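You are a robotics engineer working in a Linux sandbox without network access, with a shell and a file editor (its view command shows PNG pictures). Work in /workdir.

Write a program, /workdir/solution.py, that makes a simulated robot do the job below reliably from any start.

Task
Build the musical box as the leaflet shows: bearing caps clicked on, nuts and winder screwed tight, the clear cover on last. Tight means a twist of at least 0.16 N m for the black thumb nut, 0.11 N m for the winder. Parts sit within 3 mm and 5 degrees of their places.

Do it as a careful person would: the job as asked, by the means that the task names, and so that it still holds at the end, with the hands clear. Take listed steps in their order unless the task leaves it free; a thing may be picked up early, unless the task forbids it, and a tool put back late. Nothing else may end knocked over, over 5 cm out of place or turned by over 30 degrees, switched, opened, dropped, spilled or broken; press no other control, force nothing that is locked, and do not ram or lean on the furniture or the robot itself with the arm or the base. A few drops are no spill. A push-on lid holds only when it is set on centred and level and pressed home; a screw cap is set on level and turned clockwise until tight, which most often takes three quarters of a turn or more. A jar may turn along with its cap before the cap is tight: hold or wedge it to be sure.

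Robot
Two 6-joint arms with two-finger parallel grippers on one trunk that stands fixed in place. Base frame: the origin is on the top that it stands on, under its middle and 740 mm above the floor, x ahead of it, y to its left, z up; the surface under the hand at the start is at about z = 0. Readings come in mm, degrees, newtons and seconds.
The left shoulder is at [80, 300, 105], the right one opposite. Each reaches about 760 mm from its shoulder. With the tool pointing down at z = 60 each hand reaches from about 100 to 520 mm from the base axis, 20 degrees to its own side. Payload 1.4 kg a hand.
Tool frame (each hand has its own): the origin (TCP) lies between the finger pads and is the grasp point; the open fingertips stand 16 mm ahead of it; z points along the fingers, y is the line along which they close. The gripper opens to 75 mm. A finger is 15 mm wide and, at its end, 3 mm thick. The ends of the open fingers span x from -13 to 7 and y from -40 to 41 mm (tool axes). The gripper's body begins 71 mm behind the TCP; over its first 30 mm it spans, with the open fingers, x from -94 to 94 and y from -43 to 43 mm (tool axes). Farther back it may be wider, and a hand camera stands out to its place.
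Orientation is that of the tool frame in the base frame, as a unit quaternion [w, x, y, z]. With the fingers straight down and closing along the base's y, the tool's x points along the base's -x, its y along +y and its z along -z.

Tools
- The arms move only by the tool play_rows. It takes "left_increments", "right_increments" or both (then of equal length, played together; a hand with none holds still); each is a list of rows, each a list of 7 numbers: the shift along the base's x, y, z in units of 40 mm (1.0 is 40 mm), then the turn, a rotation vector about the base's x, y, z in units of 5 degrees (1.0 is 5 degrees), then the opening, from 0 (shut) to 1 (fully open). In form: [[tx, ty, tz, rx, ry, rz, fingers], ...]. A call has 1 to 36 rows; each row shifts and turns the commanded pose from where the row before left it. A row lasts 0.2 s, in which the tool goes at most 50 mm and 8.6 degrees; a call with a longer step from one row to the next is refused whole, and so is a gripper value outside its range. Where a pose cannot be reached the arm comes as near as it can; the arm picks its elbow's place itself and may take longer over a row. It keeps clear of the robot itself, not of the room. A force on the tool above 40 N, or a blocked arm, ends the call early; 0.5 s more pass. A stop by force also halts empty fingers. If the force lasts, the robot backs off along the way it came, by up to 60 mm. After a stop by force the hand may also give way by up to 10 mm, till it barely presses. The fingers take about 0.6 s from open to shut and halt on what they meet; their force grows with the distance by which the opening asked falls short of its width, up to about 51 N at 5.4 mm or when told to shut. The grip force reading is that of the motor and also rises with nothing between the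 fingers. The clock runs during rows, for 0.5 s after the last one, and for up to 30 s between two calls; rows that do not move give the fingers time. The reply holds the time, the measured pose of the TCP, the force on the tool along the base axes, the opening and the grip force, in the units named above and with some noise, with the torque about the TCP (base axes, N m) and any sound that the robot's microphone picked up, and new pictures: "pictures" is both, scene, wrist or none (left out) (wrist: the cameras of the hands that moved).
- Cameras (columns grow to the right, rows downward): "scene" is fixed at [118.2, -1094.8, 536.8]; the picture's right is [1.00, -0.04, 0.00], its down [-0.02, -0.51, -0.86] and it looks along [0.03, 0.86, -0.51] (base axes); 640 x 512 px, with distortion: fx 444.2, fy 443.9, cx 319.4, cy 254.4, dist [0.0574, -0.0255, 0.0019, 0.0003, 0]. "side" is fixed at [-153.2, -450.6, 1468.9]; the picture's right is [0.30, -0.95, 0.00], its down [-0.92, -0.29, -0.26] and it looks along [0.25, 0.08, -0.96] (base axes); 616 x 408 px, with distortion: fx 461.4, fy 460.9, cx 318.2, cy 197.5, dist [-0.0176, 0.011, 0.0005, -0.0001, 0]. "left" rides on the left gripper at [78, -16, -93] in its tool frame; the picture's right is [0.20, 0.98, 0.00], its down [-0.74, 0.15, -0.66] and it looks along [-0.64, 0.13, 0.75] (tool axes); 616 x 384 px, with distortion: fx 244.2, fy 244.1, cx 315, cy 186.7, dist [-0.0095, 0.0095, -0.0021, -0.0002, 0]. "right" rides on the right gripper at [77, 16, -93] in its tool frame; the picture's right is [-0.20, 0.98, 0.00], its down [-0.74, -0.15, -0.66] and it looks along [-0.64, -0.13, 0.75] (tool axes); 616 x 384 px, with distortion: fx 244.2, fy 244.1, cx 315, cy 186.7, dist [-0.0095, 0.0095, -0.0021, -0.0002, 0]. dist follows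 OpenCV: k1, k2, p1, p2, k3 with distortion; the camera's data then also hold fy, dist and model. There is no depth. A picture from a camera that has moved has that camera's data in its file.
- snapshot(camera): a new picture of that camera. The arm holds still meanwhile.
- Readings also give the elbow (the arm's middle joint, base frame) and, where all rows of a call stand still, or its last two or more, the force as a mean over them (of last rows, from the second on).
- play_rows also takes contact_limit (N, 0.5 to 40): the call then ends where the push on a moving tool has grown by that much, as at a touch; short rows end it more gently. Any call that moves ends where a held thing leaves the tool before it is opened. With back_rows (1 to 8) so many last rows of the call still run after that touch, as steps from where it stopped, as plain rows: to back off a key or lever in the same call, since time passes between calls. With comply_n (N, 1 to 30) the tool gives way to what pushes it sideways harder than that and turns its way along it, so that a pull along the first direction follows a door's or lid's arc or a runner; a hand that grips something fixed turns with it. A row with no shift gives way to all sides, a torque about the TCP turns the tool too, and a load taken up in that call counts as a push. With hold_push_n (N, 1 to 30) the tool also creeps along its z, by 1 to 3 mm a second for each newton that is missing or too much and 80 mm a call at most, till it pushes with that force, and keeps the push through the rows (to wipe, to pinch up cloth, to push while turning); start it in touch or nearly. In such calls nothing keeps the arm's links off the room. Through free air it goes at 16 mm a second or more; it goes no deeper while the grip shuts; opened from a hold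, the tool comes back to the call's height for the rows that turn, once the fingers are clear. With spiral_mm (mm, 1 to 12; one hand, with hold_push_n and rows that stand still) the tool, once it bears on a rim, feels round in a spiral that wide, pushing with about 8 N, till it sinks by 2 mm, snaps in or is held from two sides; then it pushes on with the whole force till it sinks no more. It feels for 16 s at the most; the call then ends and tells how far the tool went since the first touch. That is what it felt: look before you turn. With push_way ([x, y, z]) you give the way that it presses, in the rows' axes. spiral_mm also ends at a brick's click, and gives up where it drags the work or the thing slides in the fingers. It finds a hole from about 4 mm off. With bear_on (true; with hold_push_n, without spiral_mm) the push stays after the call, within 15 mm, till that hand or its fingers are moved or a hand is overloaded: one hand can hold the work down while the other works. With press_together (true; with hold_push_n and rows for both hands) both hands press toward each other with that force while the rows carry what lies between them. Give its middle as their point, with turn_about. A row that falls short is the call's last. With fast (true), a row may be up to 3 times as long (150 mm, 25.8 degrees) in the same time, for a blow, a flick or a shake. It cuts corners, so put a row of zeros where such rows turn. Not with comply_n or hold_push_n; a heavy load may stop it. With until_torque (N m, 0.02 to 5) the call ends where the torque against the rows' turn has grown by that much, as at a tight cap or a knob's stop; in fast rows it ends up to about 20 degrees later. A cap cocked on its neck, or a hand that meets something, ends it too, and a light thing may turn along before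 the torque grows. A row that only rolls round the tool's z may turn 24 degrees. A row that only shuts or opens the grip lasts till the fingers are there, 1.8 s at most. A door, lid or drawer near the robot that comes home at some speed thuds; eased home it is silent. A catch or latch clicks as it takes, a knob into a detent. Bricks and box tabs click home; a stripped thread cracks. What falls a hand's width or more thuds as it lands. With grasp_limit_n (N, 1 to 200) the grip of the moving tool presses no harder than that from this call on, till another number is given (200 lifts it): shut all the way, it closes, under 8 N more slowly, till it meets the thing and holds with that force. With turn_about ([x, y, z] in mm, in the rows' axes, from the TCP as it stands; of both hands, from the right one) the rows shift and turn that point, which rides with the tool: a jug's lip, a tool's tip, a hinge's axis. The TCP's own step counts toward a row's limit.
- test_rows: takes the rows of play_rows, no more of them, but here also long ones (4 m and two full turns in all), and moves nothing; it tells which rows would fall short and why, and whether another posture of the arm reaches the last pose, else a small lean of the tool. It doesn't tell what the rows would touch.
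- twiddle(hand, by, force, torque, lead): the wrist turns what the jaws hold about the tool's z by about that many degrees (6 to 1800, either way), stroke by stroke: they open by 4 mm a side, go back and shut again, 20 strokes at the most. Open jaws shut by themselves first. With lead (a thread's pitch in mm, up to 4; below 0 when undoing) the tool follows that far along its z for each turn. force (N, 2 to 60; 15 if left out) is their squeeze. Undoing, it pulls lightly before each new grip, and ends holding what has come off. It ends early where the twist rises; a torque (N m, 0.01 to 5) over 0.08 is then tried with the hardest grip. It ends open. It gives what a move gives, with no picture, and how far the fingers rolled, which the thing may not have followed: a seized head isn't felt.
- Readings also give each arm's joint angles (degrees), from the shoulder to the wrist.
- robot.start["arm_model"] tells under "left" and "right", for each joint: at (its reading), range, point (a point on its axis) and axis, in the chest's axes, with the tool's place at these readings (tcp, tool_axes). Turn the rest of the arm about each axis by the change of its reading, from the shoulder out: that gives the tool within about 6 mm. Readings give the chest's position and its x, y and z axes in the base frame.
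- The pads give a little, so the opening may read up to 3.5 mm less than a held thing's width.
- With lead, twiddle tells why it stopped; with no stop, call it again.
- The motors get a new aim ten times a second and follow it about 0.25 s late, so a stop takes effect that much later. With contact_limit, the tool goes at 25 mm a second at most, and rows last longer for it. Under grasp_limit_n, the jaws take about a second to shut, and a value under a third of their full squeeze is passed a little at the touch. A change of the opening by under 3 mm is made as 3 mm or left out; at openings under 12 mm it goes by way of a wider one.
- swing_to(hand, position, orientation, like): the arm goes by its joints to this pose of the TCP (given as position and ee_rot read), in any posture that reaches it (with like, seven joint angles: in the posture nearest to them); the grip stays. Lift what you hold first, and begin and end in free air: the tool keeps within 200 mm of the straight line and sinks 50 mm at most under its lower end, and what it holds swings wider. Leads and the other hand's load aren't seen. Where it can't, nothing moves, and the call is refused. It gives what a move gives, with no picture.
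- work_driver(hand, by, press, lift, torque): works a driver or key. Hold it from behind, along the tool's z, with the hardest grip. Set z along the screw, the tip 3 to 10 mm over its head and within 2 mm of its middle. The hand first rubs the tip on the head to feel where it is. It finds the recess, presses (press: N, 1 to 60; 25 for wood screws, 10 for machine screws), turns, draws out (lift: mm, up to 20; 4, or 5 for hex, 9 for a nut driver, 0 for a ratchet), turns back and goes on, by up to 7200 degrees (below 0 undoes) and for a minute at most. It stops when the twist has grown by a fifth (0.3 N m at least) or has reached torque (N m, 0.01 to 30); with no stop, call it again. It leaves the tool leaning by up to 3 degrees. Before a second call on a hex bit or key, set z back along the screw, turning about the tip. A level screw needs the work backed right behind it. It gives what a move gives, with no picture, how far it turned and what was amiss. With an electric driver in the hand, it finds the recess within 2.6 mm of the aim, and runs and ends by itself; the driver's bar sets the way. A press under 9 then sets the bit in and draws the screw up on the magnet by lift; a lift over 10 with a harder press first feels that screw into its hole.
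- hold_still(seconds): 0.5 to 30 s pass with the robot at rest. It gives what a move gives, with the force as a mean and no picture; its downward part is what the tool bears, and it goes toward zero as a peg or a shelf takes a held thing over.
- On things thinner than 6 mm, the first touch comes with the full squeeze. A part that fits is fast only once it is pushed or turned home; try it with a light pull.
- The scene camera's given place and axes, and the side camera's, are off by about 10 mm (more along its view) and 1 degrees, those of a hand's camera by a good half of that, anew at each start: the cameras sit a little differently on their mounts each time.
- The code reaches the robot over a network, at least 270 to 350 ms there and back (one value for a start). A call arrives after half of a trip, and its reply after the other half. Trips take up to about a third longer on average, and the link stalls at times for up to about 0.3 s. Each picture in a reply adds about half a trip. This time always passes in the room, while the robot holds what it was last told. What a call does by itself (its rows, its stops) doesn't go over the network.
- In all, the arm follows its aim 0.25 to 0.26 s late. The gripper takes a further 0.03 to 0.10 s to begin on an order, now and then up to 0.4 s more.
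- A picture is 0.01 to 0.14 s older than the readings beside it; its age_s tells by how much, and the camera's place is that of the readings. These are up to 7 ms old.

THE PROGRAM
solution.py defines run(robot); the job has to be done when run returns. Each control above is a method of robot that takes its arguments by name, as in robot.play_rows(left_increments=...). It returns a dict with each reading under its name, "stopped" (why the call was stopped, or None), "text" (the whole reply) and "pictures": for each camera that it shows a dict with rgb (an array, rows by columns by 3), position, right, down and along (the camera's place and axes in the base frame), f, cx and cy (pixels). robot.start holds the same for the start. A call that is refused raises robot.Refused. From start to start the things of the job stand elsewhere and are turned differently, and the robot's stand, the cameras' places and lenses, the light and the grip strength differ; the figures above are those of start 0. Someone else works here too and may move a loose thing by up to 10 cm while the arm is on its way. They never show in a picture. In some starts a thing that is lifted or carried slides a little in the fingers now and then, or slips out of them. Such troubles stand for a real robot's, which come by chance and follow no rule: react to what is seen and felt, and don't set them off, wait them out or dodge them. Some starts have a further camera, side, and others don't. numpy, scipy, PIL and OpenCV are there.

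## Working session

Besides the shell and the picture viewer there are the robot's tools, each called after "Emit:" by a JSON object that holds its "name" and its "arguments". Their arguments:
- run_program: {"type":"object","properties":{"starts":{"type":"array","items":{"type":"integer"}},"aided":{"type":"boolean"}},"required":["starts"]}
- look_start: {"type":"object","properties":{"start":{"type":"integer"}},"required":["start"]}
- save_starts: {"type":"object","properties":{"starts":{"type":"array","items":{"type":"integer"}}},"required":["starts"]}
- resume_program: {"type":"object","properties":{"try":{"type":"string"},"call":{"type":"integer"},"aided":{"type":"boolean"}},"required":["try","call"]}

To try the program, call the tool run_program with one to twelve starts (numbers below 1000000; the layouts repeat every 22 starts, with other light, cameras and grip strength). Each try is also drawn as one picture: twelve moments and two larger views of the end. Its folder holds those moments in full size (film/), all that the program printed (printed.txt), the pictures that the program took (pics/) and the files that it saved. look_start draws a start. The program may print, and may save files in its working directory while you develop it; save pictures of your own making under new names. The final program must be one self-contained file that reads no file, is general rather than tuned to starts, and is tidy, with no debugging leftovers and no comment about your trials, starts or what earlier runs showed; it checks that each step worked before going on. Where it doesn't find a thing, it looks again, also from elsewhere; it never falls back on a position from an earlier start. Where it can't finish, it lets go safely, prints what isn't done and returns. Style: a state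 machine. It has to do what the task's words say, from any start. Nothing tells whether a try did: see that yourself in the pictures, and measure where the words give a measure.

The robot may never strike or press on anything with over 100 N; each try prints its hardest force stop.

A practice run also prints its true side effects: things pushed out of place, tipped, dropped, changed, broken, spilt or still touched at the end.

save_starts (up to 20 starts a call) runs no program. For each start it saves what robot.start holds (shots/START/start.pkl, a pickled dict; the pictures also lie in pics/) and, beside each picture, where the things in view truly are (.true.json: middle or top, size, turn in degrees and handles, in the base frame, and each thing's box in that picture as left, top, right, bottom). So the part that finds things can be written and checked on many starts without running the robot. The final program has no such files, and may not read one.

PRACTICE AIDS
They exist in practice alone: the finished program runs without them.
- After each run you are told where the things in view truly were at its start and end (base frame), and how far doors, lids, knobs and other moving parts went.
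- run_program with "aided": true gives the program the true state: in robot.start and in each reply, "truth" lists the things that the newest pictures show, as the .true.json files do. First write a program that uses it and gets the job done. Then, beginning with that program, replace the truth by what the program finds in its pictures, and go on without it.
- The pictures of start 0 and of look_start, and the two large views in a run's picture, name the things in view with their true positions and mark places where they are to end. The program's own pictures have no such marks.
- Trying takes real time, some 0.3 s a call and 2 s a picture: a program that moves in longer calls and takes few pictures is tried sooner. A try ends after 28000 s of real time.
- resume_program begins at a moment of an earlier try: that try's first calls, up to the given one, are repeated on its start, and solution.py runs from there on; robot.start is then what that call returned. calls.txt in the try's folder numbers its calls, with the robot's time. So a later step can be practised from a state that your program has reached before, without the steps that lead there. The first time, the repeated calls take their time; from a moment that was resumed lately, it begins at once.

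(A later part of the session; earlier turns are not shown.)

Emit:
{"name": "run_program", "arguments": {"starts": [122,123,124,125,126,127,128,129]}}

```text
start 122: the program ran to its end; ended at 1549 s after 931 calls; force stops 0; side effects: none; picture: runs/046_start122/film.png
truly, at the start (base frame, mm): pinned cylinder middle [216.0, -91.0, 20.0], turned -85.0 degrees; steel comb middle [421.0, -87.0, 17.0], turned -77.0 degrees; copper clamp bar middle [480.0, -73.0, 16.0], turned -77.0 degrees; spring barrel middle [108.0, -46.0, 11.0], turned 178.0 degrees; governor wheel middle [369.0, -187.0, 9.0], turned -28.0 degrees; air brake middle [96.0, -146.0, 12.0], turned -178.0 degrees; clear cover middle [442.0, 155.0, 50.0], turned -91.0 degrees; bearing cap middle [314.0, -105.0, 5.0], turned -178.0 degrees; bearing cap middle [320.0, -33.0, 5.0], turned 29.0 degrees; black thumb nut middle [349.0, -267.0, 7.0], turned 43.0 degrees; black thumb nut middle [416.0, -311.0, 7.0], turned -64.0 degrees; winder middle [161.0, -293.0, 6.0], turned -132.0 degrees; key block middle [412.0, 438.0, 29.0], turned -90.0 degrees; key block middle [255.0, 438.0, 29.0], turned -90.0 degrees; musical box base middle [275.0, 140.0, 37.0], turned -90.0 degrees; comb rest middle [440.0, -83.0, 7.0], turned -77.0 degrees
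truly, at the end (base frame, mm): pinned cylinder middle [297.0, 136.0, 58.0], turned -90.0 degrees; steel comb middle [253.0, 135.0, 56.0], turned 90.0 degrees; copper clamp bar middle [238.0, 135.0, 61.0], turned 90.0 degrees; spring barrel middle [250.0, 231.0, 45.0], turned -77.0 degrees; governor wheel middle [296.0, 49.0, 43.0], turned 162.0 degrees; air brake middle [253.0, 48.0, 49.0], turned -90.0 degrees; clear cover middle [275.0, 141.0, 74.0], turned -90.0 degrees; bearing cap middle [296.0, 202.0, 64.0], turned 90.0 degrees; bearing cap middle [297.0, 73.0, 64.0], turned -90.0 degrees; black thumb nut middle [238.0, 168.0, 69.0], turned -178.0 degrees; black thumb nut middle [239.0, 104.0, 69.0], turned -7.0 degrees; winder middle [250.0, 231.0, 71.0], turned -121.0 degrees; key block middle [255.0, 438.0, 29.0], turned -90.0 degrees; black piano key middle [190.0, 585.0, 15.0], turned -180.0 degrees; black piano key middle [232.0, 585.0, 15.0], turned -180.0 degrees; black piano key middle [274.0, 585.0, 15.0], turned -180.0 degrees
setback at call 293 set_down comb it slipped out of the fingers
Setback with the comb: it slipped out of the fingers.
setback at call 324 grasp comb the fingers did not close on it
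Setback with the comb: the fingers did not close on it.
The musical box is built.

start 123: the program ran to its end; ended at 2581 s after 2661 calls; force stops 1, the hardest at 43 N; side effects: none; picture: runs/046_start123/film.png
truly, at the start (base frame, mm): pinned cylinder middle [89.0, -110.0, 15.0], turned 24.0 degrees; steel comb middle [325.0, -100.0, 17.0], turned -90.0 degrees; copper clamp bar middle [386.0, -100.0, 16.0], turned -90.0 degrees; spring barrel middle [339.0, -221.0, 11.0], turned 82.0 degrees; governor wheel middle [95.0, 62.0, 9.0], turned -27.0 degrees; air brake middle [438.0, -109.0, 12.0], turned -40.0 degrees; clear cover middle [398.0, 140.0, 50.0], turned -90.0 degrees; bearing cap middle [263.0, -174.0, 5.0], turned -18.0 degrees; bearing cap middle [412.0, -19.0, 5.0], turned 10.0 degrees; black thumb nut middle [137.0, -233.0, 7.0], turned -54.0 degrees; black thumb nut middle [282.0, -277.0, 7.0], turned -20.0 degrees; winder middle [249.0, -103.0, 6.0], turned -54.0 degrees; key block middle [362.0, 438.0, 29.0], turned -90.0 degrees; comb rest middle [345.0, -100.0, 7.0], turned -90.0 degrees; musical box base middle [225.0, 140.0, 37.0], turned -90.0 degrees; key block middle [205.0, 438.0, 29.0], turned -90.0 degrees
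truly, at the end (base frame, mm): pinned cylinder middle [247.0, 136.0, 58.0], turned -90.0 degrees; steel comb middle [99.0, -110.0, 3.0], turned -110.0 degrees; copper clamp bar middle [386.0, -100.0, 16.0], turned -90.0 degrees; spring barrel middle [339.0, -221.0, 11.0], turned 82.0 degrees; governor wheel middle [89.0, 124.0, 9.0], turned -30.0 degrees; air brake middle [438.0, -109.0, 12.0], turned -40.0 degrees; clear cover middle [398.0, 140.0, 50.0], turned -90.0 degrees; bearing cap middle [247.0, 73.0, 64.0], turned -91.0 degrees; bearing cap middle [247.0, 202.0, 64.0], turned 90.0 degrees; black thumb nut middle [137.0, -233.0, 7.0], turned -54.0 degrees; black thumb nut middle [282.0, -277.0, 7.0], turned -20.0 degrees; winder middle [249.0, -103.0, 6.0], turned -54.0 degrees; key block middle [205.0, 438.0, 29.0], turned -90.0 degrees; black piano key middle [182.0, 585.0, 15.0], turned -180.0 degrees; black piano key middle [140.0, 585.0, 15.0], turned -180.0 degrees; black piano key middle [224.0, 585.0, 15.0], turned -180.0 degrees
 cap: it is not to be found.
setback at call 669 search cap it is not to be found
Setback with the cap: it is not to be found.
setback at call 740 search cap it is not to be found
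Setback with the cap: it is not to be found.
setback at call 804 grasp comb it is not where it was
Setback with the comb: it is not where it was.
setback at call 885 grasp comb it is not where it was
Setback with the comb: it is not where it was.
setback at call 907 slide comb no hand can pick it up
Setback with the comb: no hand can pick it up.
setback at call 926 search comb it is not to be found
Setback with the comb: it is not to be found.
setback at call 999 grasp comb it is not where it was
Setback with the comb: it is not where it was.
setback at call 1044 grasp comb it is not where it was
Setback with the comb: it is not where it was.
setback at call 1190 slide comb no free way for the arm
Setback with the comb: no free way for the arm.
setback at call 1377 slide comb no hand can pick it up
Setback with the comb: no hand can pick it up.
setback at call 1394 search comb it is not to be found
Setback with the comb: it is not to be found.
setback at call 1498 slide comb no free way for the arm
Setback with the comb: no free way for the arm.
setback at call 1563 slide comb no free way for the arm
Setback with the comb: no free way for the arm.
setback at call 1665 slide comb no free way for the arm
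Setback with the comb: no free way for the arm.
setback at call 1767 slide comb no free way for the arm
Setback with the comb: no free way for the arm.
setback at call 1869 slide comb no free way for the arm
Setback with the comb: no free way for the arm.
setback at call 1971 slide comb no free way for the arm
Setback with the comb: no free way for the arm.
setback at call 2079 slide comb no free way for the arm
Setback with the comb: no free way for the arm.
setback at call 2190 slide comb no free way for the arm
Setback with the comb: no free way for the arm.
setback at call 2302 slide comb no free way for the arm
Setback with the comb: no free way for the arm.
setback at call 2420 slide comb no free way for the arm
Setback with the comb: no free way for the arm.
setback at call 2538 slide comb no free way for the arm
Setback with the comb: no free way for the arm.
setback at call 2661 slide comb no free way for the arm
Setback with the comb: no free way for the arm.
Not done: comb, bar, nut, nut, barrel, winder, brake, wheel, cover. Stopped at the comb: no free way for the arm.

start 124: the program ran to its end; ended at 1354 s after 942 calls; force stops 0; side effects: none; picture: runs/046_start124/film.png
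truly, at the start (base frame, mm): pinned cylinder middle [91.0, -474.0, 15.0], turned -107.0 degrees; steel comb middle [374.0, -316.0, 17.0], turned -97.0 degrees; copper clamp bar middle [435.0, -323.0, 16.0], turned -97.0 degrees; spring barrel middle [300.0, -241.0, 11.0], turned -2.0 degrees; governor wheel middle [426.0, -426.0, 9.0], turned -72.0 degrees; air brake middle [340.0, -458.0, 12.0], turned -27.0 degrees; clear cover middle [437.0, -89.0, 50.0], turned -90.0 degrees; bearing cap middle [485.0, -243.0, 5.0], turned 57.0 degrees; bearing cap middle [273.0, -508.0, 5.0], turned 24.0 degrees; black thumb nut middle [482.0, -297.0, 7.0], turned -128.0 degrees; black thumb nut middle [148.0, -215.0, 7.0], turned 19.0 degrees; winder middle [179.0, -450.0, 6.0], turned 27.0 degrees; key block middle [412.0, 238.0, 29.0], turned -90.0 degrees; comb rest middle [394.0, -318.0, 7.0], turned -97.0 degrees; black piano key middle [358.0, 385.0, 15.0], turned -180.0 degrees; black piano key middle [316.0, 385.0, 15.0], turned -180.0 degrees
truly, at the end (base frame, mm): pinned cylinder middle [295.0, -62.0, 58.0], turned -91.0 degrees; steel comb middle [251.0, -63.0, 56.0], turned -91.0 degrees; copper clamp bar middle [237.0, -62.0, 61.0], turned -91.0 degrees; spring barrel middle [250.0, 33.0, 45.0], turned -133.0 degrees; governor wheel middle [293.0, -151.0, 43.0], turned -160.0 degrees; air brake middle [249.0, -150.0, 49.0], turned 89.0 degrees; clear cover middle [274.0, -57.0, 74.0], turned -91.0 degrees; bearing cap middle [293.0, -126.0, 64.0], turned -91.0 degrees; bearing cap middle [296.0, 3.0, 64.0], turned 89.0 degrees; black thumb nut middle [237.0, -30.0, 69.0], turned 102.0 degrees; black thumb nut middle [236.0, -94.0, 69.0], turned 42.0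 degrees; winder middle [250.0, 32.0, 71.0], turned 127.0 degrees; black piano key middle [190.0, 385.0, 15.0], turned -180.0 degrees; black piano key middle [232.0, 385.0, 15.0], turned -180.0 degrees; black piano key middle [274.0, 385.0, 15.0], turned -180.0 degrees; black piano key middle [316.0, 385.0, 15.0], turned -180.0 degrees
setback at call 247 grasp cap the arm fell short
Setback with the cap: the arm fell short.
setback at call 735 grasp winder it is not where it was
Setback with the winder: it is not where it was.
The musical box is built.

start 125: the program ran to its end; ended at 1516 s after 883 calls; force stops 0; side effects: none; picture: runs/046_start125/film.png
truly, at the start (base frame, mm): pinned cylinder middle [31.0, -103.0, 15.0], turned 16.0 degrees; steel comb middle [373.0, -101.0, 17.0], turned -93.0 degrees; copper clamp bar middle [434.0, -105.0, 16.0], turned -93.0 degrees; spring barrel middle [425.0, -241.0, 11.0], turned 5.0 degrees; governor wheel middle [283.0, -257.0, 9.0], turned 151.0 degrees; air brake middle [286.0, -62.0, 12.0], turned 150.0 degrees; clear cover middle [443.0, 127.0, 50.0], turned -89.0 degrees; bearing cap middle [475.0, -168.0, 5.0], turned -179.0 degrees; bearing cap middle [71.0, -171.0, 5.0], turned 177.0 degrees; black thumb nut middle [179.0, -191.0, 7.0], turned 122.0 degrees; black thumb nut middle [398.0, -303.0, 7.0], turned -132.0 degrees; winder middle [310.0, -198.0, 6.0], turned -43.0 degrees; key block middle [412.0, 438.0, 29.0], turned -90.0 degrees; key block middle [255.0, 438.0, 29.0], turned -90.0 degrees; musical box base middle [275.0, 140.0, 37.0], turned -90.0 degrees; comb rest middle [393.0, -102.0, 7.0], turned -93.0 degrees
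truly, at the end (base frame, mm): pinned cylinder middle [297.0, 137.0, 58.0], turned -90.0 degrees; steel comb middle [253.0, 135.0, 56.0], turned -90.0 degrees; copper clamp bar middle [238.0, 135.0, 61.0], turned -90.0 degrees; spring barrel middle [251.0, 231.0, 45.0], turned 97.0 degrees; governor wheel middle [297.0, 48.0, 43.0], turned 133.0 degrees; air brake middle [253.0, 49.0, 49.0], turned 91.0 degrees; clear cover middle [276.0, 141.0, 74.0], turned -90.0 degrees; bearing cap middle [297.0, 202.0, 64.0], turned 90.0 degrees; bearing cap middle [297.0, 73.0, 64.0], turned 90.0 degrees; black thumb nut middle [239.0, 104.0, 69.0], turned 3.0 degrees; black thumb nut middle [239.0, 168.0, 69.0], turned 106.0 degrees; winder middle [251.0, 231.0, 71.0], turned -80.0 degrees; key block middle [255.0, 438.0, 29.0], turned -90.0 degrees; black piano key middle [190.0, 585.0, 15.0], turned -180.0 degrees; black piano key middle [232.0, 585.0, 15.0], turned -180.0 degrees; black piano key middle [274.0, 585.0, 15.0], turned -180.0 degrees
setback at call 370 insert comb it slipped out of the fingers
Setback with the comb: it slipped out of the fingers.
The musical box is built.

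start 126: the program ran to its end; ended at 1386 s after 779 calls; force stops 0; side effects: none; picture: runs/046_start126/film.png
truly, at the start (base frame, mm): pinned cylinder middle [118.0, -32.0, 20.0], turned -77.0 degrees; steel comb middle [383.0, -122.0, 17.0], turned -91.0 degrees; copper clamp bar middle [443.0, -124.0, 16.0], turned -91.0 degrees; spring barrel middle [215.0, -160.0, 11.0], turned -122.0 degrees; governor wheel middle [242.0, -41.0, 9.0], turned 117.0 degrees; air brake middle [328.0, -285.0, 12.0], turned -26.0 degrees; clear cover middle [448.0, 140.0, 50.0], turned -90.0 degrees; bearing cap middle [419.0, -262.0, 5.0], turned 175.0 degrees; bearing cap middle [432.0, -13.0, 5.0], turned 4.0 degrees; black thumb nut middle [290.0, -188.0, 7.0], turned -150.0 degrees; black thumb nut middle [200.0, -242.0, 7.0], turned -83.0 degrees; winder middle [50.0, -156.0, 6.0], turned 122.0 degrees; key block middle [412.0, 438.0, 29.0], turned -90.0 degrees; comb rest middle [402.0, -123.0, 7.0], turned -91.0 degrees; key block middle [255.0, 438.0, 29.0], turned -90.0 degrees; musical box base middle [275.0, 140.0, 37.0], turned -90.0 degrees
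truly, at the end (base frame, mm): pinned cylinder middle [297.0, 137.0, 58.0], turned -90.0 degrees; steel comb middle [253.0, 135.0, 56.0], turned -90.0 degrees; copper clamp bar middle [238.0, 135.0, 61.0], turned -90.0 degrees; spring barrel middle [251.0, 230.0, 45.0], turned 160.0 degrees; governor wheel middle [296.0, 48.0, 43.0], turned -12.0 degrees; air brake middle [252.0, 48.0, 49.0], turned 90.0 degrees; clear cover middle [275.0, 139.0, 74.0], turned -90.0 degrees; bearing cap middle [296.0, 73.0, 64.0], turned -91.0 degrees; bearing cap middle [297.0, 202.0, 64.0], turned 91.0 degrees; black thumb nut middle [238.0, 103.0, 69.0], turned -118.0 degrees; black thumb nut middle [239.0, 167.0, 69.0], turned 128.0 degrees; winder middle [251.0, 230.0, 71.0], turned -55.0 degrees; key block middle [255.0, 438.0, 29.0], turned -90.0 degrees; black piano key middle [190.0, 585.0, 15.0], turned -180.0 degrees; black piano key middle [232.0, 585.0, 15.0], turned -180.0 degrees; black piano key middle [274.0, 585.0, 15.0], turned -180.0 degrees
setback at call 219 grasp cap it is not where it was
Setback with the cap: it is not where it was.
The musical box is built.

start 127: the program ran to its end; ended at 1334 s after 680 calls; force stops 0; side effects: none; picture: runs/046_start127/film.png
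truly, at the start (base frame, mm): pinned cylinder middle [187.0, -177.0, 15.0], turned -4.0 degrees; steel comb middle [324.0, -141.0, 17.0], turned -119.0 degrees; copper clamp bar middle [377.0, -171.0, 16.0], turned -119.0 degrees; spring barrel middle [305.0, -259.0, 11.0], turned -5.0 degrees; governor wheel middle [182.0, -277.0, 9.0], turned 170.0 degrees; air brake middle [337.0, -313.0, 12.0], turned 166.0 degrees; clear cover middle [443.0, 147.0, 50.0], turned -89.0 degrees; bearing cap middle [140.0, -27.0, 5.0], turned 72.0 degrees; bearing cap middle [460.0, -129.0, 5.0], turned -136.0 degrees; black thumb nut middle [249.0, -286.0, 7.0], turned -61.0 degrees; black thumb nut middle [327.0, -49.0, 7.0], turned 132.0 degrees; winder middle [484.0, -40.0, 6.0], turned -165.0 degrees; key block middle [412.0, 438.0, 29.0], turned -90.0 degrees; comb rest middle [342.0, -151.0, 7.0], turned -119.0 degrees; key block middle [255.0, 438.0, 29.0], turned -90.0 degrees; musical box base middle [275.0, 140.0, 37.0], turned -90.0 degrees
truly, at the end (base frame, mm): pinned cylinder middle [296.0, 136.0, 58.0], turned -90.0 degrees; steel comb middle [253.0, 134.0, 56.0], turned -90.0 degrees; copper clamp bar middle [237.0, 135.0, 61.0], turned -90.0 degrees; spring barrel middle [249.0, 230.0, 45.0], turned 51.0 degrees; governor wheel middle [296.0, 48.0, 43.0], turned -175.0 degrees; air brake middle [252.0, 47.0, 49.0], turned -90.0 degrees; clear cover middle [275.0, 139.0, 74.0], turned -90.0 degrees; bearing cap middle [296.0, 201.0, 64.0], turned 89.0 degrees; bearing cap middle [296.0, 72.0, 64.0], turned -90.0 degrees; black thumb nut middle [238.0, 103.0, 69.0], turned 154.0 degrees; black thumb nut middle [238.0, 167.0, 69.0], turned 150.0 degrees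; winder middle [249.0, 230.0, 71.0], turned -147.0 degrees; black piano key middle [190.0, 585.0, 15.0], turned -180.0 degrees; key block middle [255.0, 438.0, 29.0], turned -90.0 degrees; black piano key middle [232.0, 585.0, 15.0], turned -180.0 degrees; black piano key middle [274.0, 585.0, 15.0], turned -180.0 degrees
setback at call 376 grasp nut it is not where it was
Setback with the nut: it is not where it was.
The musical box is built.

start 128: the program ran to its end; ended at 1297 s after 644 calls; force stops 0; side effects: none; picture: runs/046_start128/film.png
truly, at the start (base frame, mm): pinned cylinder middle [104.0, 11.0, 20.0], turned -82.0 degrees; steel comb middle [405.0, -125.0, 17.0], turned -67.0 degrees; copper clamp bar middle [461.0, -101.0, 16.0], turned -67.0 degrees; spring barrel middle [251.0, -94.0, 11.0], turned 41.0 degrees; governor wheel middle [135.0, -119.0, 9.0], turned 167.0 degrees; air brake middle [382.0, -261.0, 12.0], turned 106.0 degrees; clear cover middle [443.0, 163.0, 50.0], turned -92.0 degrees; bearing cap middle [323.0, -27.0, 5.0], turned 43.0 degrees; bearing cap middle [314.0, -243.0, 5.0], turned -136.0 degrees; black thumb nut middle [222.0, -207.0, 7.0], turned -178.0 degrees; black thumb nut middle [292.0, -156.0, 7.0], turned -139.0 degrees; winder middle [420.0, 0.0, 6.0], turned -17.0 degrees; key block middle [412.0, 438.0, 29.0], turned -90.0 degrees; comb rest middle [423.0, -117.0, 7.0], turned -67.0 degrees; key block middle [255.0, 438.0, 29.0], turned -90.0 degrees; musical box base middle [275.0, 140.0, 37.0], turned -90.0 degrees
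truly, at the end (base frame, mm): pinned cylinder middle [297.0, 136.0, 58.0], turned -90.0 degrees; steel comb middle [253.0, 135.0, 56.0], turned -90.0 degrees; copper clamp bar middle [237.0, 136.0, 61.0], turned 90.0 degrees; spring barrel middle [250.0, 230.0, 45.0], turned 87.0 degrees; governor wheel middle [296.0, 49.0, 43.0], turned 121.0 degrees; air brake middle [252.0, 48.0, 49.0], turned -91.0 degrees; clear cover middle [275.0, 141.0, 74.0], turned -90.0 degrees; bearing cap middle [296.0, 202.0, 64.0], turned -91.0 degrees; bearing cap middle [296.0, 73.0, 64.0], turned 89.0 degrees; black thumb nut middle [238.0, 104.0, 69.0], turned 61.0 degrees; black thumb nut middle [238.0, 168.0, 69.0], turned -119.0 degrees; winder middle [250.0, 231.0, 71.0], turned -165.0 degrees; key block middle [255.0, 438.0, 29.0], turned -90.0 degrees; black piano key middle [190.0, 585.0, 15.0], turned -180.0 degrees; black piano key middle [232.0, 585.0, 15.0], turned -180.0 degrees; black piano key middle [274.0, 585.0, 15.0], turned -180.0 degrees
The musical box is built.

start 129: the program ran to its end; ended at 1116 s after 561 calls; force stops 0; side effects: none; picture: runs/046_start129/film.png
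truly, at the start (base frame, mm): pinned cylinder middle [367.0, -617.0, 15.0], turned -12.0 degrees; steel comb middle [374.0, -382.0, 17.0], turned -91.0 degrees; copper clamp bar middle [435.0, -383.0, 16.0], turned -91.0 degrees; spring barrel middle [233.0, -527.0, 11.0], turned 177.0 degrees; governor wheel middle [131.0, -382.0, 9.0], turned -153.0 degrees; air brake middle [447.0, -476.0, 12.0], turned -67.0 degrees; clear cover middle [441.0, -185.0, 50.0], turned -88.0 degrees; bearing cap middle [392.0, -479.0, 5.0], turned 153.0 degrees; bearing cap middle [288.0, -521.0, 5.0], turned 178.0 degrees; black thumb nut middle [167.0, -589.0, 7.0], turned 115.0 degrees; black thumb nut middle [165.0, -234.0, 7.0], turned 7.0 degrees; winder middle [289.0, -357.0, 6.0], turned 38.0 degrees; front strip middle [403.0, 310.0, 12.0], turned -90.0 degrees; fall board middle [447.0, 310.0, 15.0], turned -90.0 degrees; black piano key middle [358.0, 285.0, 15.0], turned -180.0 degrees; black piano key middle [316.0, 285.0, 15.0], turned -180.0 degrees
truly, at the end (base frame, mm): pinned cylinder middle [296.0, -164.0, 58.0], turned -90.0 degrees; steel comb middle [253.0, -165.0, 56.0], turned -90.0 degrees; copper clamp bar middle [237.0, -165.0, 61.0], turned 90.0 degrees; spring barrel middle [250.0, -70.0, 45.0], turned 134.0 degrees; governor wheel middle [296.0, -251.0, 43.0], turned 105.0 degrees; air brake middle [252.0, -252.0, 49.0], turned 90.0 degrees; clear cover middle [275.0, -159.0, 74.0], turned -90.0 degrees; bearing cap middle [296.0, -98.0, 64.0], turned 90.0 degrees; bearing cap middle [296.0, -227.0, 64.0], turned -90.0 degrees; black thumb nut middle [238.0, -196.0, 69.0], turned 130.0 degrees; black thumb nut middle [238.0, -132.0, 69.0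], turned -1.0 degrees; winder middle [250.0, -69.0, 71.0], turned -79.0 degrees; cylinder rest middle [220.0, -400.0, 7.0], turned -90.0 degrees; black piano key middle [190.0, 285.0, 15.0], turned -180.0 degrees; black piano key middle [232.0, 285.0, 15.0], turned -180.0 degrees; black piano key middle [274.0, 285.0, 15.0], turned -180.0 degrees
setback at call 505 grasp wheel the arm was stopped on its way
Setback with the wheel: the arm was stopped on its way.
The musical box is built.
```

```bash
cd /workdir; awk '/NEXT_STEP comb/{f=1} /NEXT_STEP bar/{f=0} f' runs/046_start122/log.txt | grep -v "^#\|wide \|off \[" | sed 's/  */ /g; s/, setbacks.*//' | cut -c1-130 | head -90; ls runs/046_start122/pics | wc -l
```

```text
== NEXT_STEP comb [call 249
== LOCATE comb [call 249
== PLAN comb [call 249
 leg GRASP right 0 [84. 96. 0.] part at [409.99 -87.45 13.43] cpu 0.3
== GRASP comb [call 265
 meas comb sup 0.73 share 1.00 surp 1.4 [0.98 0.98 0.95] [ 0.49 -1.11 0.43 -0.56 -0.01 0.11]
 meas comb rest sup 0.80 share 0.31 surp 1.0 [0.78 0.97 0.93] [ 1.62 -1.46 0.12 0.23 0.02 -0.19]
 meas bar sup 0.82 share 0.64 surp 1.0 [0.92 1. 0.94] [ 0.17 -0.7 -0.73 0.5 -0.5 0.14]
 meas comb sup 0.74 share 0.90 surp 2.3 [0.98 0.94 0.9 ] [-0.29 0.45 0.15 -0.16 -0.03 0.2 ]
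 meas comb sup 0.74 share 0.83 surp 1.0 [0.95 0.97 0.94] [-0.01 0.45 -0.54 0.52 0.69 0.11]
== PLAN comb [call 273
 leg SET_DOWN right * [84. 96. 0.] part at [411.29 -87.87 40.57] cpu 0.3
== SET_DOWN comb [call 289
!! SETBACK it slipped out of the fingers @ play < follow < move < travel < set_down < set_down
== RECOVER comb [call 293
== LOCATE comb [call 293
== SEARCH comb [call 293
 meas base sup 0.67 share 0.58 surp 1.3 [] [ 0.49 0.01 -0.38 -0.11 -0.17 0.15]
 meas comb rest sup 0.79 share 0.81 surp 0.9 [0.95 0.95 0.65] [-1.59 0.3 0.26 -0.12 -0.08 -0.18]
 meas bar sup 0.76 share 0.94 surp 0.7 [0.91 1. 0.83] [-1.28 -0.97 0.43 -0.13 0.36 0.05]
 meas wheel sup 0.87 share 0.12 surp 0.4 [0.85 1. 1. ] [-0.81 -0.19 -0.06 0. 0.01 -0.13]
 meas cover sup 0.64 share 0.87 surp 2.0 [0.56 0.99 0.74] [ 1.15 -2.8 -0.02 0.37 -0.16 -0.43]
 meas base sup 0.62 share 0.67 surp 1.3 [] [ 1.46 1.03 0.29 0.1 -0.18 -0.2 ]
 meas comb rest sup 0.71 share 0.75 surp 1.6 [0.92 0.97 0.78] [ 0.83 -0.38 -0.94 0.33 0.13 0.35]
 meas bar sup 0.74 share 0.95 surp 0.7 [0.82 1. 0.97] [ 0.87 1.17 0.04 0.07 -0.14 -0.14]
 meas wheel sup 0.00 share 0.00 surp 0.0 [0. 0. 0.] [0. 0. 0. 0. 0. 0.]
 meas cover sup 0.66 share 0.65 surp 2.2 [0.47 0.94 0.66] [ 2.57 1.06 -0.27 -0.33 0.21 -0.4 ]
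 spot [ 360.4 -121.08 3. ] 2 pics 0.1 s
 meas comb rest sup 0.70 share 0.73 surp 1.4 [0.98 0.96 0.66] [-0.65 2.49 0.44 -0.04 -0.19 -0.06]
 meas bar sup 0.76 share 0.60 surp 0.7 [0.92 1. 0.83] [-1.13 0.81 0.24 -0.07 0.15 0.48]
 meas wheel sup 0.73 share 1.00 surp 0.5 [0.88 1. 1. ] [ 0.03 0.67 -0.52 0.03 0.06 0.87]
 spot [ 359.4 -118.08 2. ] 3 pics 0.0 s
 meas comb rest sup 0.72 share 0.82 surp 2.0 [0.92 0.94 0.73] [ 1.93 -1. -1.14 0.29 0.16 -0.04]
 meas bar sup 0.74 share 0.95 surp 1.4 [0.86 1. 0.97] [ 2.58 -0.02 0.02 0.39 -0.38 -0.06]
 meas wheel sup 0.00 share 0.00 surp 0.0 [0. 1. 1.] [0. 0. 0. 0. 0. 0.]
 spot [354.4 -95.08 1. ] 4 pics 0.0 s
 meas base sup 0.00 share 0.00 surp 0.0 [] [0. 0. 0. 0. 0. 0.]
 meas comb rest sup 0.73 share 0.83 surp 3.3 [0.95 0.98 0.81] [-1.33 2.34 0.55 -1.03 0.05 -0.01]
 meas bar sup 0.78 share 0.95 surp 1.7 [0.96 1. 0.91] [-2.55 1.07 0.73 -0.51 -0.08 0. ]
 meas wheel sup 0.67 share 0.90 surp 0.8 [0.76 1. 1. ] [ 0.29 1.39 -0.48 0.05 -0.03 -0.71]
 spot [355.4 -96.08 2. ] 5 pics 0.0 s
 SEEK True 15 guesses 2 s
 0.66 True [ 347.81 -106.87 3. ] up [-0. -0. 1.]
 0.65 True [ 347.86 -106.86 3. ] up [-0. -0. 1.]
 0.65 True [ 347.87 -106.83 3. ] up [-0. -0. 1.]
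 0.63 True [ 347.4 -106.72 3. ] up [-0. -0. -1.]
== PLAN comb [call 303
 leg GRASP right * [84. 96. 0.] part at [ 348.15 -106.77 0. ] cpu 0.7
== GRASP comb [call 319
 meas comb sup 0.67 share 0.89 surp 0.9 [0.98 1. 0.77] [ 0.51 0.3 -0.03 -0.16 -0.4 0.12]
 meas comb rest sup 0.72 share 0.76 surp 1.0 [0.93 0.95 0.68] [ 0.17 -0.75 0.07 0.26 -0.12 0.1 ]
 meas wheel sup 0.35 share 0.12 surp 0.9 [0.89 1. 0.99] [-0.25 -2.01 -0.05 -0.01 0. 0.05]
 meas comb sup 0.67 share 0.89 surp 3.0 [0.96 1. 0.75] [-0.5 0.62 -0.31 -0.13 -0.26 -0.03]
!! SETBACK the fingers did not close on it @ close_on < take < grasp
== RECOVER comb [call 324
== LOCATE comb [call 326
== SEARCH comb [call 326
 meas base sup 0.66 share 0.67 surp 1.6 [] [ 1.11 0.2 -0.84 -0.19 -0.1 -0.05]
 meas comb rest sup 0.75 share 0.83 surp 0.8 [0.96 0.95 0.91] [-0.89 -1.47 0.27 0. -0.05 0.02]
 meas cylinder rest sup 0.00 share 0.00 surp 0.0 [0. 0. 0.] [0. 0. 0. 0. 0. 0.]
 meas bar sup 0.75 share 0.85 surp 1.0 [0.9 1. 0.84] [ 0.13 -2.18 -0.03 -0.03 0.1 0.02]
 meas nut sup 0.85 share 0.17 surp 0.2 [0.73 1. 1. ] [-0.31 0.03 -0.05 -0. 0.01 0.25]
 meas wheel sup 0.76 share 1.00 surp 1.0 [0.88 1. 1. ] [-0.51 -2.71 0.49 0.03 0.06 -0.31]
 meas cover sup 0.66 share 0.77 surp 1.8 [0.5 0.97 0.66] [-2.65 -1.09 -0.44 0. -0.1 0.51]
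 meas base sup 0.56 share 0.01 surp 0.1 [] [ 0.11 -0. 0.01 -0. -0.01 -0.01]
 meas comb rest sup 0.69 share 0.82 surp 1.3 [0.96 0.97 0.94] [-0.62 2.49 0.18 -0.12 -0.05 -0.07]
 meas cylinder rest sup 0.00 share 0.00 surp 0.0 [0. 0. 0.] [0. 0. 0. 0. 0. 0.]
 meas bar sup 0.77 share 0.82 surp 1.0 [0.89 1. 0.82] [-0.69 2.12 -0.2 -0.02 0.1 -0.55]
 meas nut sup 0.82 share 0.68 surp 0.8 [0.51 1. 1. ] [ 0.41 1.25 -0.53 0.09 0. 0. ]
 meas wheel sup 0.69 share 0.96 surp 0.7 [0.86 1. 0.99] [-0.21 1.38 -0.03 -0.01 -0.06 0.07]
 meas cover sup 0.67 share 0.41 surp 2.4 [0.74 1. 0.79] [ 0.35 3.55 -1.5 0.07 0.22 0.15]
 spot [342.92 -97.47 3. ] 2 pics 0.1 s
 meas base sup 0.62 share 0.32 surp 1.1 [] [ 0.6 0.32 0.67 0.07 -0.1 -0.07]
 meas comb rest sup 0.78 share 0.72 surp 1.5 [0.96 0.98 0.95] [-0.59 -1.89 0.75 -0.06 -0.12 -0.15]
 meas cylinder rest sup 0.00 share 0.00 surp 0.0 [0. 0. 0.] [0. 0. 0. 0. 0. 0.]
 meas wheel sup 0.72 share 0.95 surp 0.7 [0.87 1. 1. ] [-0.48 -1.08 0.02 0.12 0.12 1.43]
 spot [341.92 -98.47 4. ] 3 pics 0.0 s
 meas base sup 0.60 share 0.55 surp 0.9 [] [ 0.81 0.45 0.35 0.06 -0.08 -0.1 ]
 meas comb rest sup 0.69 share 0.82 surp 2.3 [0.92 0.97 0.96] [ 1.16 0.74 -1.22 0.48 0.14 0.19]
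 meas cylinder rest sup 0.57 share 0.94 surp 1.3 [0.39 0.99 0.91] [ 0.33 1.9 0.14 0.11 -0.45 -0.1 ]
 meas wheel sup 0.00 share 0.00 surp 0.0 [0. 0. 0.] [0. 0. 0. 0. 0. 0.]
 spot [344.92 -95.47 1. ] 4 pics 0.0 s
 meas base sup 0.00 share 0.00 surp 0.0 [] [0. 0. 0. 0. 0. 0.]
 meas comb rest sup 0.75 share 0.71 surp 1.4 [0.94 0.94 0.87] [-0.09 2.79 0.46 -0.08 -0.01 0.24]
 meas wheel sup 0.68 share 0.95 surp 0.5 [0.74 1. 0.99] [ 0.31 0.55 -0.34 0.02 0.01 -0.16]
 spot [343.92 -98.47 2. ] 5 pics 0.0 s
 SEEK True 15 guesses 2 s
 0.69 True [ 339.64 -110.21 3. ] up [-0. 0. 1.]
 0.67 True [ 339.76 -110.87 3. ] up [ 0. 0. -1.]
 0.67 True [ 339.77 -110.87 3. ] up [ 0. 0. -1.]
370
```

```bash
cd /workdir; cat src/h_find.py | sed -n '/^class Look/,$p' | sed -n '/^class Finder/,$p'
```

```text
class Finder:
    """Looks for things in pictures and enters them in the belief."""

    def __init__(self, belief):
        self.belief = belief

    def rate(self, body, picture, T):
        """Settles a guess on a picture. Returns its merit and the pose."""
        looks, best = LOOKS[body.name], (0.0, T)
        for pinned in (0.6 * looks.step, 0.3 * looks.step):
            self.belief.put(body, T, looks.spread)
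            fit = self.belief.measure(picture, body, pinned)
            T, merit = lying_at(self.belief.camera(picture), fit.T, body.shape, T), fit.merit(on_table=True)
            best = (merit, T) if merit > best[0] else best
            if not 0.04 < merit < 0.4:
                break
        body.T = None
        return best

    def enter(self, body, T, first, pictures, merit):
        """Enters a body that was found in one picture, unless something else is there, and measures it in the others."""
        belief = self.belief
        if merit < LOOKS[body.name].least or any(other.holder is None and coincide(body.shape, T, other.shape, belief.where(other))
                                                 for other in belief.placed()):
            return
        belief.put(body, T, LOOKS[body.name].spread)
        for picture in sorted(pictures, key=lambda picture: np.abs(picture.joints - first.joints).max()):
            if body.name != "leaflet" and np.linalg.norm(belief.camera(picture)[:3, 3] - body.T[:3, 3]) < SIGHT + body.shape.radius:
                fit = belief.measure(picture, body, 1.0 if picture is first else None)
                if fit.merit(on_table=True) > 0.6 * merit:
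                    belief.learn(fit)

    def try_at(self, body, T, pictures):
        """Looks for a body at one pose."""
        views = sorted(((inv(self.belief.camera(picture)) @ T, picture) for picture in pictures), key=lambda view: np.linalg.norm(view[0][:3, 3]))
        rated = [(*self.rate(body, picture, T), picture) for seen, picture in views[:4] if Outline(picture, body.shape, seen, ()).share > 0.4]
        if rated:
            merit, T, picture = max(rated, key=lambda entry: entry[0])
            self.enter(body, T, picture, pictures, merit)

    def find(self, bodies, pictures, region):
        """Looks for those of the bodies whose places aren't known. The best fit takes a place first."""
        missing, rated = [body for body in bodies if body.T is None], []
        clear = [self.belief.unexplained(picture) for picture in pictures] if missing else []
        for body in {body.name: body for body in missing}.values():
            looks, count = LOOKS[body.name], sum(other.name == body.name for other in missing)
            guesses = [(score, picture, T) for picture, mask in zip(pictures, clear) for stencil in looks.stencils
                       for score, T in stencil.best(picture, self.belief.camera(picture), mask, region)]
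            good, sure, tries = [], [], 6 + 4 * count
            for _, picture, guess in sorted(guesses, key=lambda guess: -guess[0]):
                middle = apply(guess, body.shape.centre)
                if tries and len(sure) < count and all(np.linalg.norm(middle - place) > body.shape.radius for place in sure):
                    turned = [shift(*middle) @ turn(2, angle) @ shift(*-middle) @ guess for angle in looks.alike]
                    fits, tries = [(*self.rate(body, picture, T), body.name, picture) for T in turned], tries - 1
                    rated += fits
                    if max(fit[0] for fit in fits) > looks.least + 0.15:
                        (sure if any(np.linalg.norm(middle - place) < body.shape.radius for place in good) else good).append(middle)
        for merit, T, name, picture in sorted(rated, key=lambda entry: -entry[0]):
            body = next((body for body in missing if body.name == name and body.T is None), None)
            if body is not None:
                self.enter(body, T, picture, pictures, merit)


class Table:
    """Where the table top has been seen bare."""

    CELL, CORNER, CELLS = 8.0, np.array([-100.0, -760.0]), (90, 150)

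    def __init__(self, belief):
        self.belief, self.bare = belief, np.zeros(self.CELLS, np.uint8)
        self.points = np.c_[np.indices(self.CELLS).reshape(2, -1).T * self.CELL + self.CORNER, np.zeros(self.bare.size)]

    def note(self, picture):
        points = apply(inv(self.belief.camera(picture)), self.points)
        uv = picture.pixels(points)
        shown = np.nonzero((points[:, 2] > 30) & (np.linalg.norm(points, axis=1) < SIGHT) & picture.inside(uv))[0]
        self.bare.flat[shown[picture.read(uv[shown], channel_of("table")) > 0.6]] = 1

    def at(self, grid, points):
        index = np.clip(np.rint((points[..., :2] - self.CORNER) / self.CELL).astype(int), 0, np.subtract(self.CELLS, 1))
        return grid[index[..., 0], index[..., 1]]

    def holds(self, points):
        """Which of the points lie over the table."""
        broad, top = cv2.morphologyEx(self.bare, cv2.MORPH_OPEN, np.ones((5, 5), np.uint8)), np.zeros_like(self.bare)
        if broad.any():
            cv2.fillConvexPoly(top, cv2.convexHull(cv2.findNonZero(broad)), 1)
        return self.at(cv2.dilate(top, np.ones((3, 3), np.uint8)), points) > 0

    def room(self, obstacles):
        """For each cell, how far it is from all but bare table."""
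        free = cv2.morphologyEx(self.bare, cv2.MORPH_CLOSE, np.ones((2, 2), np.uint8), borderValue=0)
        for shape, T in obstacles:
            free.flat[np.min([shape.distance(apply(inv(T), self.points + z * Z)) for z in (2, 8, 16)], 0) < self.CELL / 2] = 0
        return cv2.distanceTransform(np.pad(free, 1), cv2.DIST_L2, 5)[1:-1, 1:-1] * self.CELL


# ---------------------------------------------------------------- seeking a part that may lie anyhow

TELLTALES = {"cylinder": "black", "cap": "steel", "comb": "steel", "bar": "copper", "nut": "black", "barrel": "blue",
             "winder": "steel", "brake": "red", "wheel": "white", "cover": "white"}
VIEW_ERROR = variance(0.5, 0.5, 0.5, 0.3, 0.3, 0.3)


def voxels(low, high, step):
    return np.stack(np.meshgrid(*(np.arange(a, b, step) for a, b in zip(low, high)), indexing="ij"), -1)


class Clues:
    """Where a picture shows a lost part's colours, and where nothing known accounts for them. The arms hide all that is in line with them."""

    def __init__(self, room, picture, body):
        self.picture, self.view, self.others = picture, inv(room.belief.camera(picture)), room.belief.blockers(picture, body)
        rays = picture.rays(np.moveaxis(np.mgrid[:picture.height:2, :picture.width:2][::-1], 0, -1))
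        depth, solid = np.full(len(rays), np.inf, np.float32), np.zeros(len(rays), int)
        for k, (shape, T) in enumerate(self.others + [(shape, self.view @ T) for shape, T in room.fixtures], 1):
            covered = np.flatnonzero(picture.silhouette(shape, T, whole=True)[::2, ::2])
            for at in np.array_split(covered, 1 + len(covered) // 2000):
                depths = depths_along(rays[at], shape, T, glass=True)
                solid[at] = np.where(depths.min(1) < depth[at], 100 * k + depths.argmin(1), solid[at])
                depth[at] = np.minimum(depths.min(1), depth[at])
        for bulk, first in ((room.bulk(picture.arm, picture.joints), Bulk.WRIST.stop), (room.parked(room.other(picture.arm)), 0)):
            for centre, radius in zip(apply(self.view, bulk.centres[first:]), Bulk.RADII[first:] + 15):
                depth[unit(rays) @ centre > math.sqrt(max(0, centre @ centre - radius ** 2))] = 0
        self.depth, self.shown, self.news = self.spread_out(depth, cv2.erode), {}, {}
        for colour in set(body.shape.colours) - {""}:
            shown, usual = np.float32(picture.colour[..., COLOURS.index(colour)] / 127), np.zeros_like(depth)
            for k in np.unique(solid[solid > 0]):
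                usual[solid == k] = np.percentile(shown[::2, ::2].flat[solid == k], 85)
            self.shown[colour], self.news[colour] = shown, np.maximum(0, shown - self.spread_out(usual, cv2.dilate))

    def spread_out(self, coarse, how):
        coarse = how(coarse.reshape(self.picture.rgb[::2, ::2].shape[:2]), np.ones((3, 3), np.uint8))
        return cv2.resize(coarse, self.picture.rgb.shape[1::-1], interpolation=cv2.INTER_NEAREST)

    def of(self, T):
        return self.picture, self.view @ T, self.others

    def project(self, points):
        """Which of some points show, their pixels, and the pixels to a mm there."""
        seen = apply(self.view, points)
        uv = self.picture.pixels(seen)
        index = np.nonzero((seen[:, 2] > 40) & (seen[:, 2] < SIGHT) & self.picture.inside(uv, 2))[0]
        at = np.rint(uv[index]).astype(int)
        bare = seen[index, 2] < self.depth[at[:, 1], at[:, 0]] + 2
        return index[bare], at[bare], self.picture.K[0, 0] / seen[index[bare], 2]


def box_sums(image, at, half):
    """The sums and areas of an image's squares round some pixels."""
    (x0, y0), (x1, y1) = (np.clip(np.rint(at + 0.5 + side * (half[:, None] + 0.5)).astype(int), 0, image.shape[::-1]).T for side in (-1, 1))
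    sums = cv2.integral(image)
    return np.array([sums[y1, x1] - sums[y0, x1] - sums[y1, x0] + sums[y0, x0], (x1 - x0) * (y1 - y0)])


class Seeker:
    """Finds one part from the clues of several pictures, on whatever it has come to lie and whichever way up."""

    def __init__(self, room, body):
        self.room, self.body, self.shape, self.kind = room, body, body.shape, KINDS[body.name]
        self.random, self.colour = np.random.default_rng(0), TELLTALES[body.name]
        points = self.shape.points
        self.outline = self.random.permutation(points[self.shape.colours[self.shape.owner] != ""])[:90]
        self.telltale = points[self.shape.colours[self.shape.owner] == self.colour]
        extents = np.sort(np.ptp(self.telltale, axis=0))
        self.inner, self.outer = max(3.0, 0.25 * extents[1]), 0.65 * np.linalg.norm(extents)
        self.height = max(apply(lie, self.telltale)[:, 2].mean() for lie in self.kind.lies)

    def places(self, low, high, step):
        """Points over the table between two corners, but for those over the fixtures."""
        feet = voxels((*low, 5), (*high, 6), step).reshape(-1, 3)
        feet = feet[self.room.table.holds(feet)]
        for shape, T in self.room.fixtures:
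            feet = feet[shape.distance(apply(inv(T), feet)) > 0]
        return (feet[:, None] + np.arange(-2, 120, step)[:, None] * Z).reshape(-1, 3)

    def spot(self, clues, points, passed=()):
        """The one of some points at which the pictures agree best on a new patch of the telltale colour; or None.

        It is not near any of the passed ones."""
        total, count, least = np.zeros(len(points)), np.zeros(len(points)), np.ones(len(points))
        for clue in clues:
            index, at, scale = clue.project(points)
            middle, near, far = (box_sums(clue.news[self.colour], at, size * scale) for size in (self.inner, self.outer, 1.5 * self.outer))
            total[index] += middle[0] / middle[1] - (far[0] - near[0]) / (far[1] - near[1] + 1)
            least[index] = np.minimum(least[index], np.divide(*box_sums(clue.shown[self.colour], at, self.inner * scale)))
            count[index] += 1
        score = total / (count + 1) * np.minimum(1, least / 0.35)
        for place in passed:
            score[np.linalg.norm(points - place, axis=1) < self.outer + 10] = 0
        best = np.nonzero(score > max(0.06, 0.2 * score.max(initial=0)))[0]
        height = self.room.distance(points[best], self.body)
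        score = score[best] * (height > 0) * np.exp(-np.maximum(0, height - self.height) / 8)
        return points[best[np.argmax(score)]] if score.max(initial=0) > 0.06 else None

    def occupancy(self, clues, points, step):
        """How much each point looks filled by the part in all pictures that show it, -1 to 1."""
        total, count, least = np.zeros(len(points)), np.zeros(len(points)), np.ones(len(points))
        for clue in clues:
            index, at, scale = clue.project(points)
            size = 1 + 2 * math.ceil(0.4 * step * np.median(np.r_[scale, 1]))
            image = np.max(list(clue.news.values()), 0) + np.max(list(clue.shown.values()), 0) - 1
            value = cv2.blur(cv2.dilate(image, np.ones((size, size), np.uint8)), (size, size))[at[:, 1], at[:, 0]]
            total[index], count[index], least[index] = total[index] + value, count[index] + 1, np.minimum(least[index], value)
        field = (total + least * count) / (2 * count + 0.5)
        free = field > -0.3
        field[free] = np.minimum(field[free], 1 + 2 * self.room.distance(points[free], self.body) / step)
        return np.maximum(field, -1)

    def guesses(self, clues, point):
        """Poses in which the part fills what the pictures leave for it at a point: some for each way to lie, flat or tilted."""
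        radius, random, found = self.shape.radius, self.random, []
        step, corner = max(1.2, radius / 16), point - 2 * radius
        grid = voxels(corner, point + 2 * radius, step)
        field = self.occupancy(clues, grid.reshape(-1, 3), step).reshape(grid.shape[:3])
        outline, telltale = self.outline - self.shape.centre, self.telltale - self.shape.centre

        def rate(R, middle):
            index = np.rint((outline @ np.swapaxes(R, 1, 2) + (middle - corner)[:, None]) / step).astype(int)
            return field[tuple(np.clip(index, 0, np.subtract(field.shape, 1)).T)].mean(0) - 0.1 * (middle[:, 2] - point[2]) / radius

        for lie, tilt in itertools.product(self.kind.lies, (0, 1)):
            R = spin(random.normal(0, 25 * tilt, (4000, 3))) @ spin(random.uniform(0, 360, (4000, 1)) * Z) @ lie[:3, :3]
            inward = telltale.mean(0) + random.random((4000, 1)) * (random.choice(telltale, 4000) - telltale.mean(0))
            middle = point - np.einsum("kij,kj->ki", R, inward) + random.normal(0, 2, (4000, 3))
            best = np.argsort(-rate(R, middle))[:200]
            R, middle = R[best], middle[best]
            scores = rate(R, middle)
            for size in np.geomspace(2.5, 0.4, 50) * step:
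                turned = spin(random.normal(0, 60 * size / radius, (200, 3)) * (tilt, tilt, 1)) @ R
                moved = middle + random.normal(0, 0.7 * size, (200, 3))
                new = rate(turned, moved)
                R[new > scores], middle[new > scores], scores = turned[new > scores], moved[new > scores], np.maximum(scores, new)
            poses = [(scores[i], pose(R[i], middle[i] - R[i] @ self.shape.centre)) for i in np.argsort(-scores)]
            for _ in range(4):
                found += poses[:1]
                poses = [(score, T) for score, T in poses if self.unlike(T, found[-1][1]) > 0.3 * radius]
        found.sort(key=lambda entry: -entry[0])
        return [T for score, T in found if score > found[0][0] - 0.35]

    def unlike(self, a, b):
        """How many mm the part's points are apart in two poses, in its nearest twin turn."""
        points, twins = np.c_[self.outline[:20], np.ones(20)].T, self.kind.twins
        return np.linalg.norm((a @ twins - b) @ points, axis=1).mean(1).min()

    def lying_flat(self, T):
        """The pose near T in which the part lies flat on what is under it, or None."""
        ups = np.array([(T @ twin)[:3, :3] @ lie[2, :3] for twin in self.kind.twins for lie in self.kind.lies])
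        up, middle = ups[np.argmax(ups[:, 2])], apply(T, self.shape.centre)
        level = shift(*middle) @ pose(spin(np.degrees(np.cross(up, Z)))) @ shift(*-middle) @ T
        points = apply(level, self.shape.probes)
        level = raised(level, (self.room.ground(points + 3 * Z, self.body) - points[:, 2]).max())
        return level if up[2] > 0.97 and self.unlike(T, level) < 2.5 else None

    def rate(self, clues, guess):
        """Settles a guess on the pictures. Returns its merit, the pose, and whether that is a flat one."""
        size = max(1.5, self.shape.radius / 16)
        spread = variance(*[size] * 3, *[75 * size / self.shape.radius] * 3)
        move, fits = settle(self.shape, spread, VIEW_ERROR, *[clue.of(guess) for clue in clues])
        T, merits = guess @ twist(move), sorted(fit.merit() for fit in fits if fit.share > 0.15)
        level, merit = self.lying_flat(T), sum(merits) / (len(merits) + 0.3)
        if level is not None:
            return merit, level, True
        points = apply(T, self.shape.probes)
        gaps = self.room.distance(points, self.body)
        leans = (gaps[gaps < points[:, 2] - 0.01] < 3).any()
        return merit * (0.9 if leans else 0.7) * (0.6 + 0.4 * math.exp(-(gaps.min() / 3) ** 2)), T, False

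    def enter(self, clues, point):
        """Enters the part in the belief if it lies at a point. Tells if it does."""
        merit, T, level = max((self.rate(clues, guess) for guess in self.guesses(clues, point)), key=lambda entry: entry[0])
        if merit > 0.55 * LOOKS[self.body.name].least:
            self.room.belief.put(self.body, T, variance(1, 1, 0.3, 0.3, 0.3, 3) if level else variance(1, 1, 1, 3, 3, 3))
        return self.body.T is not None
```

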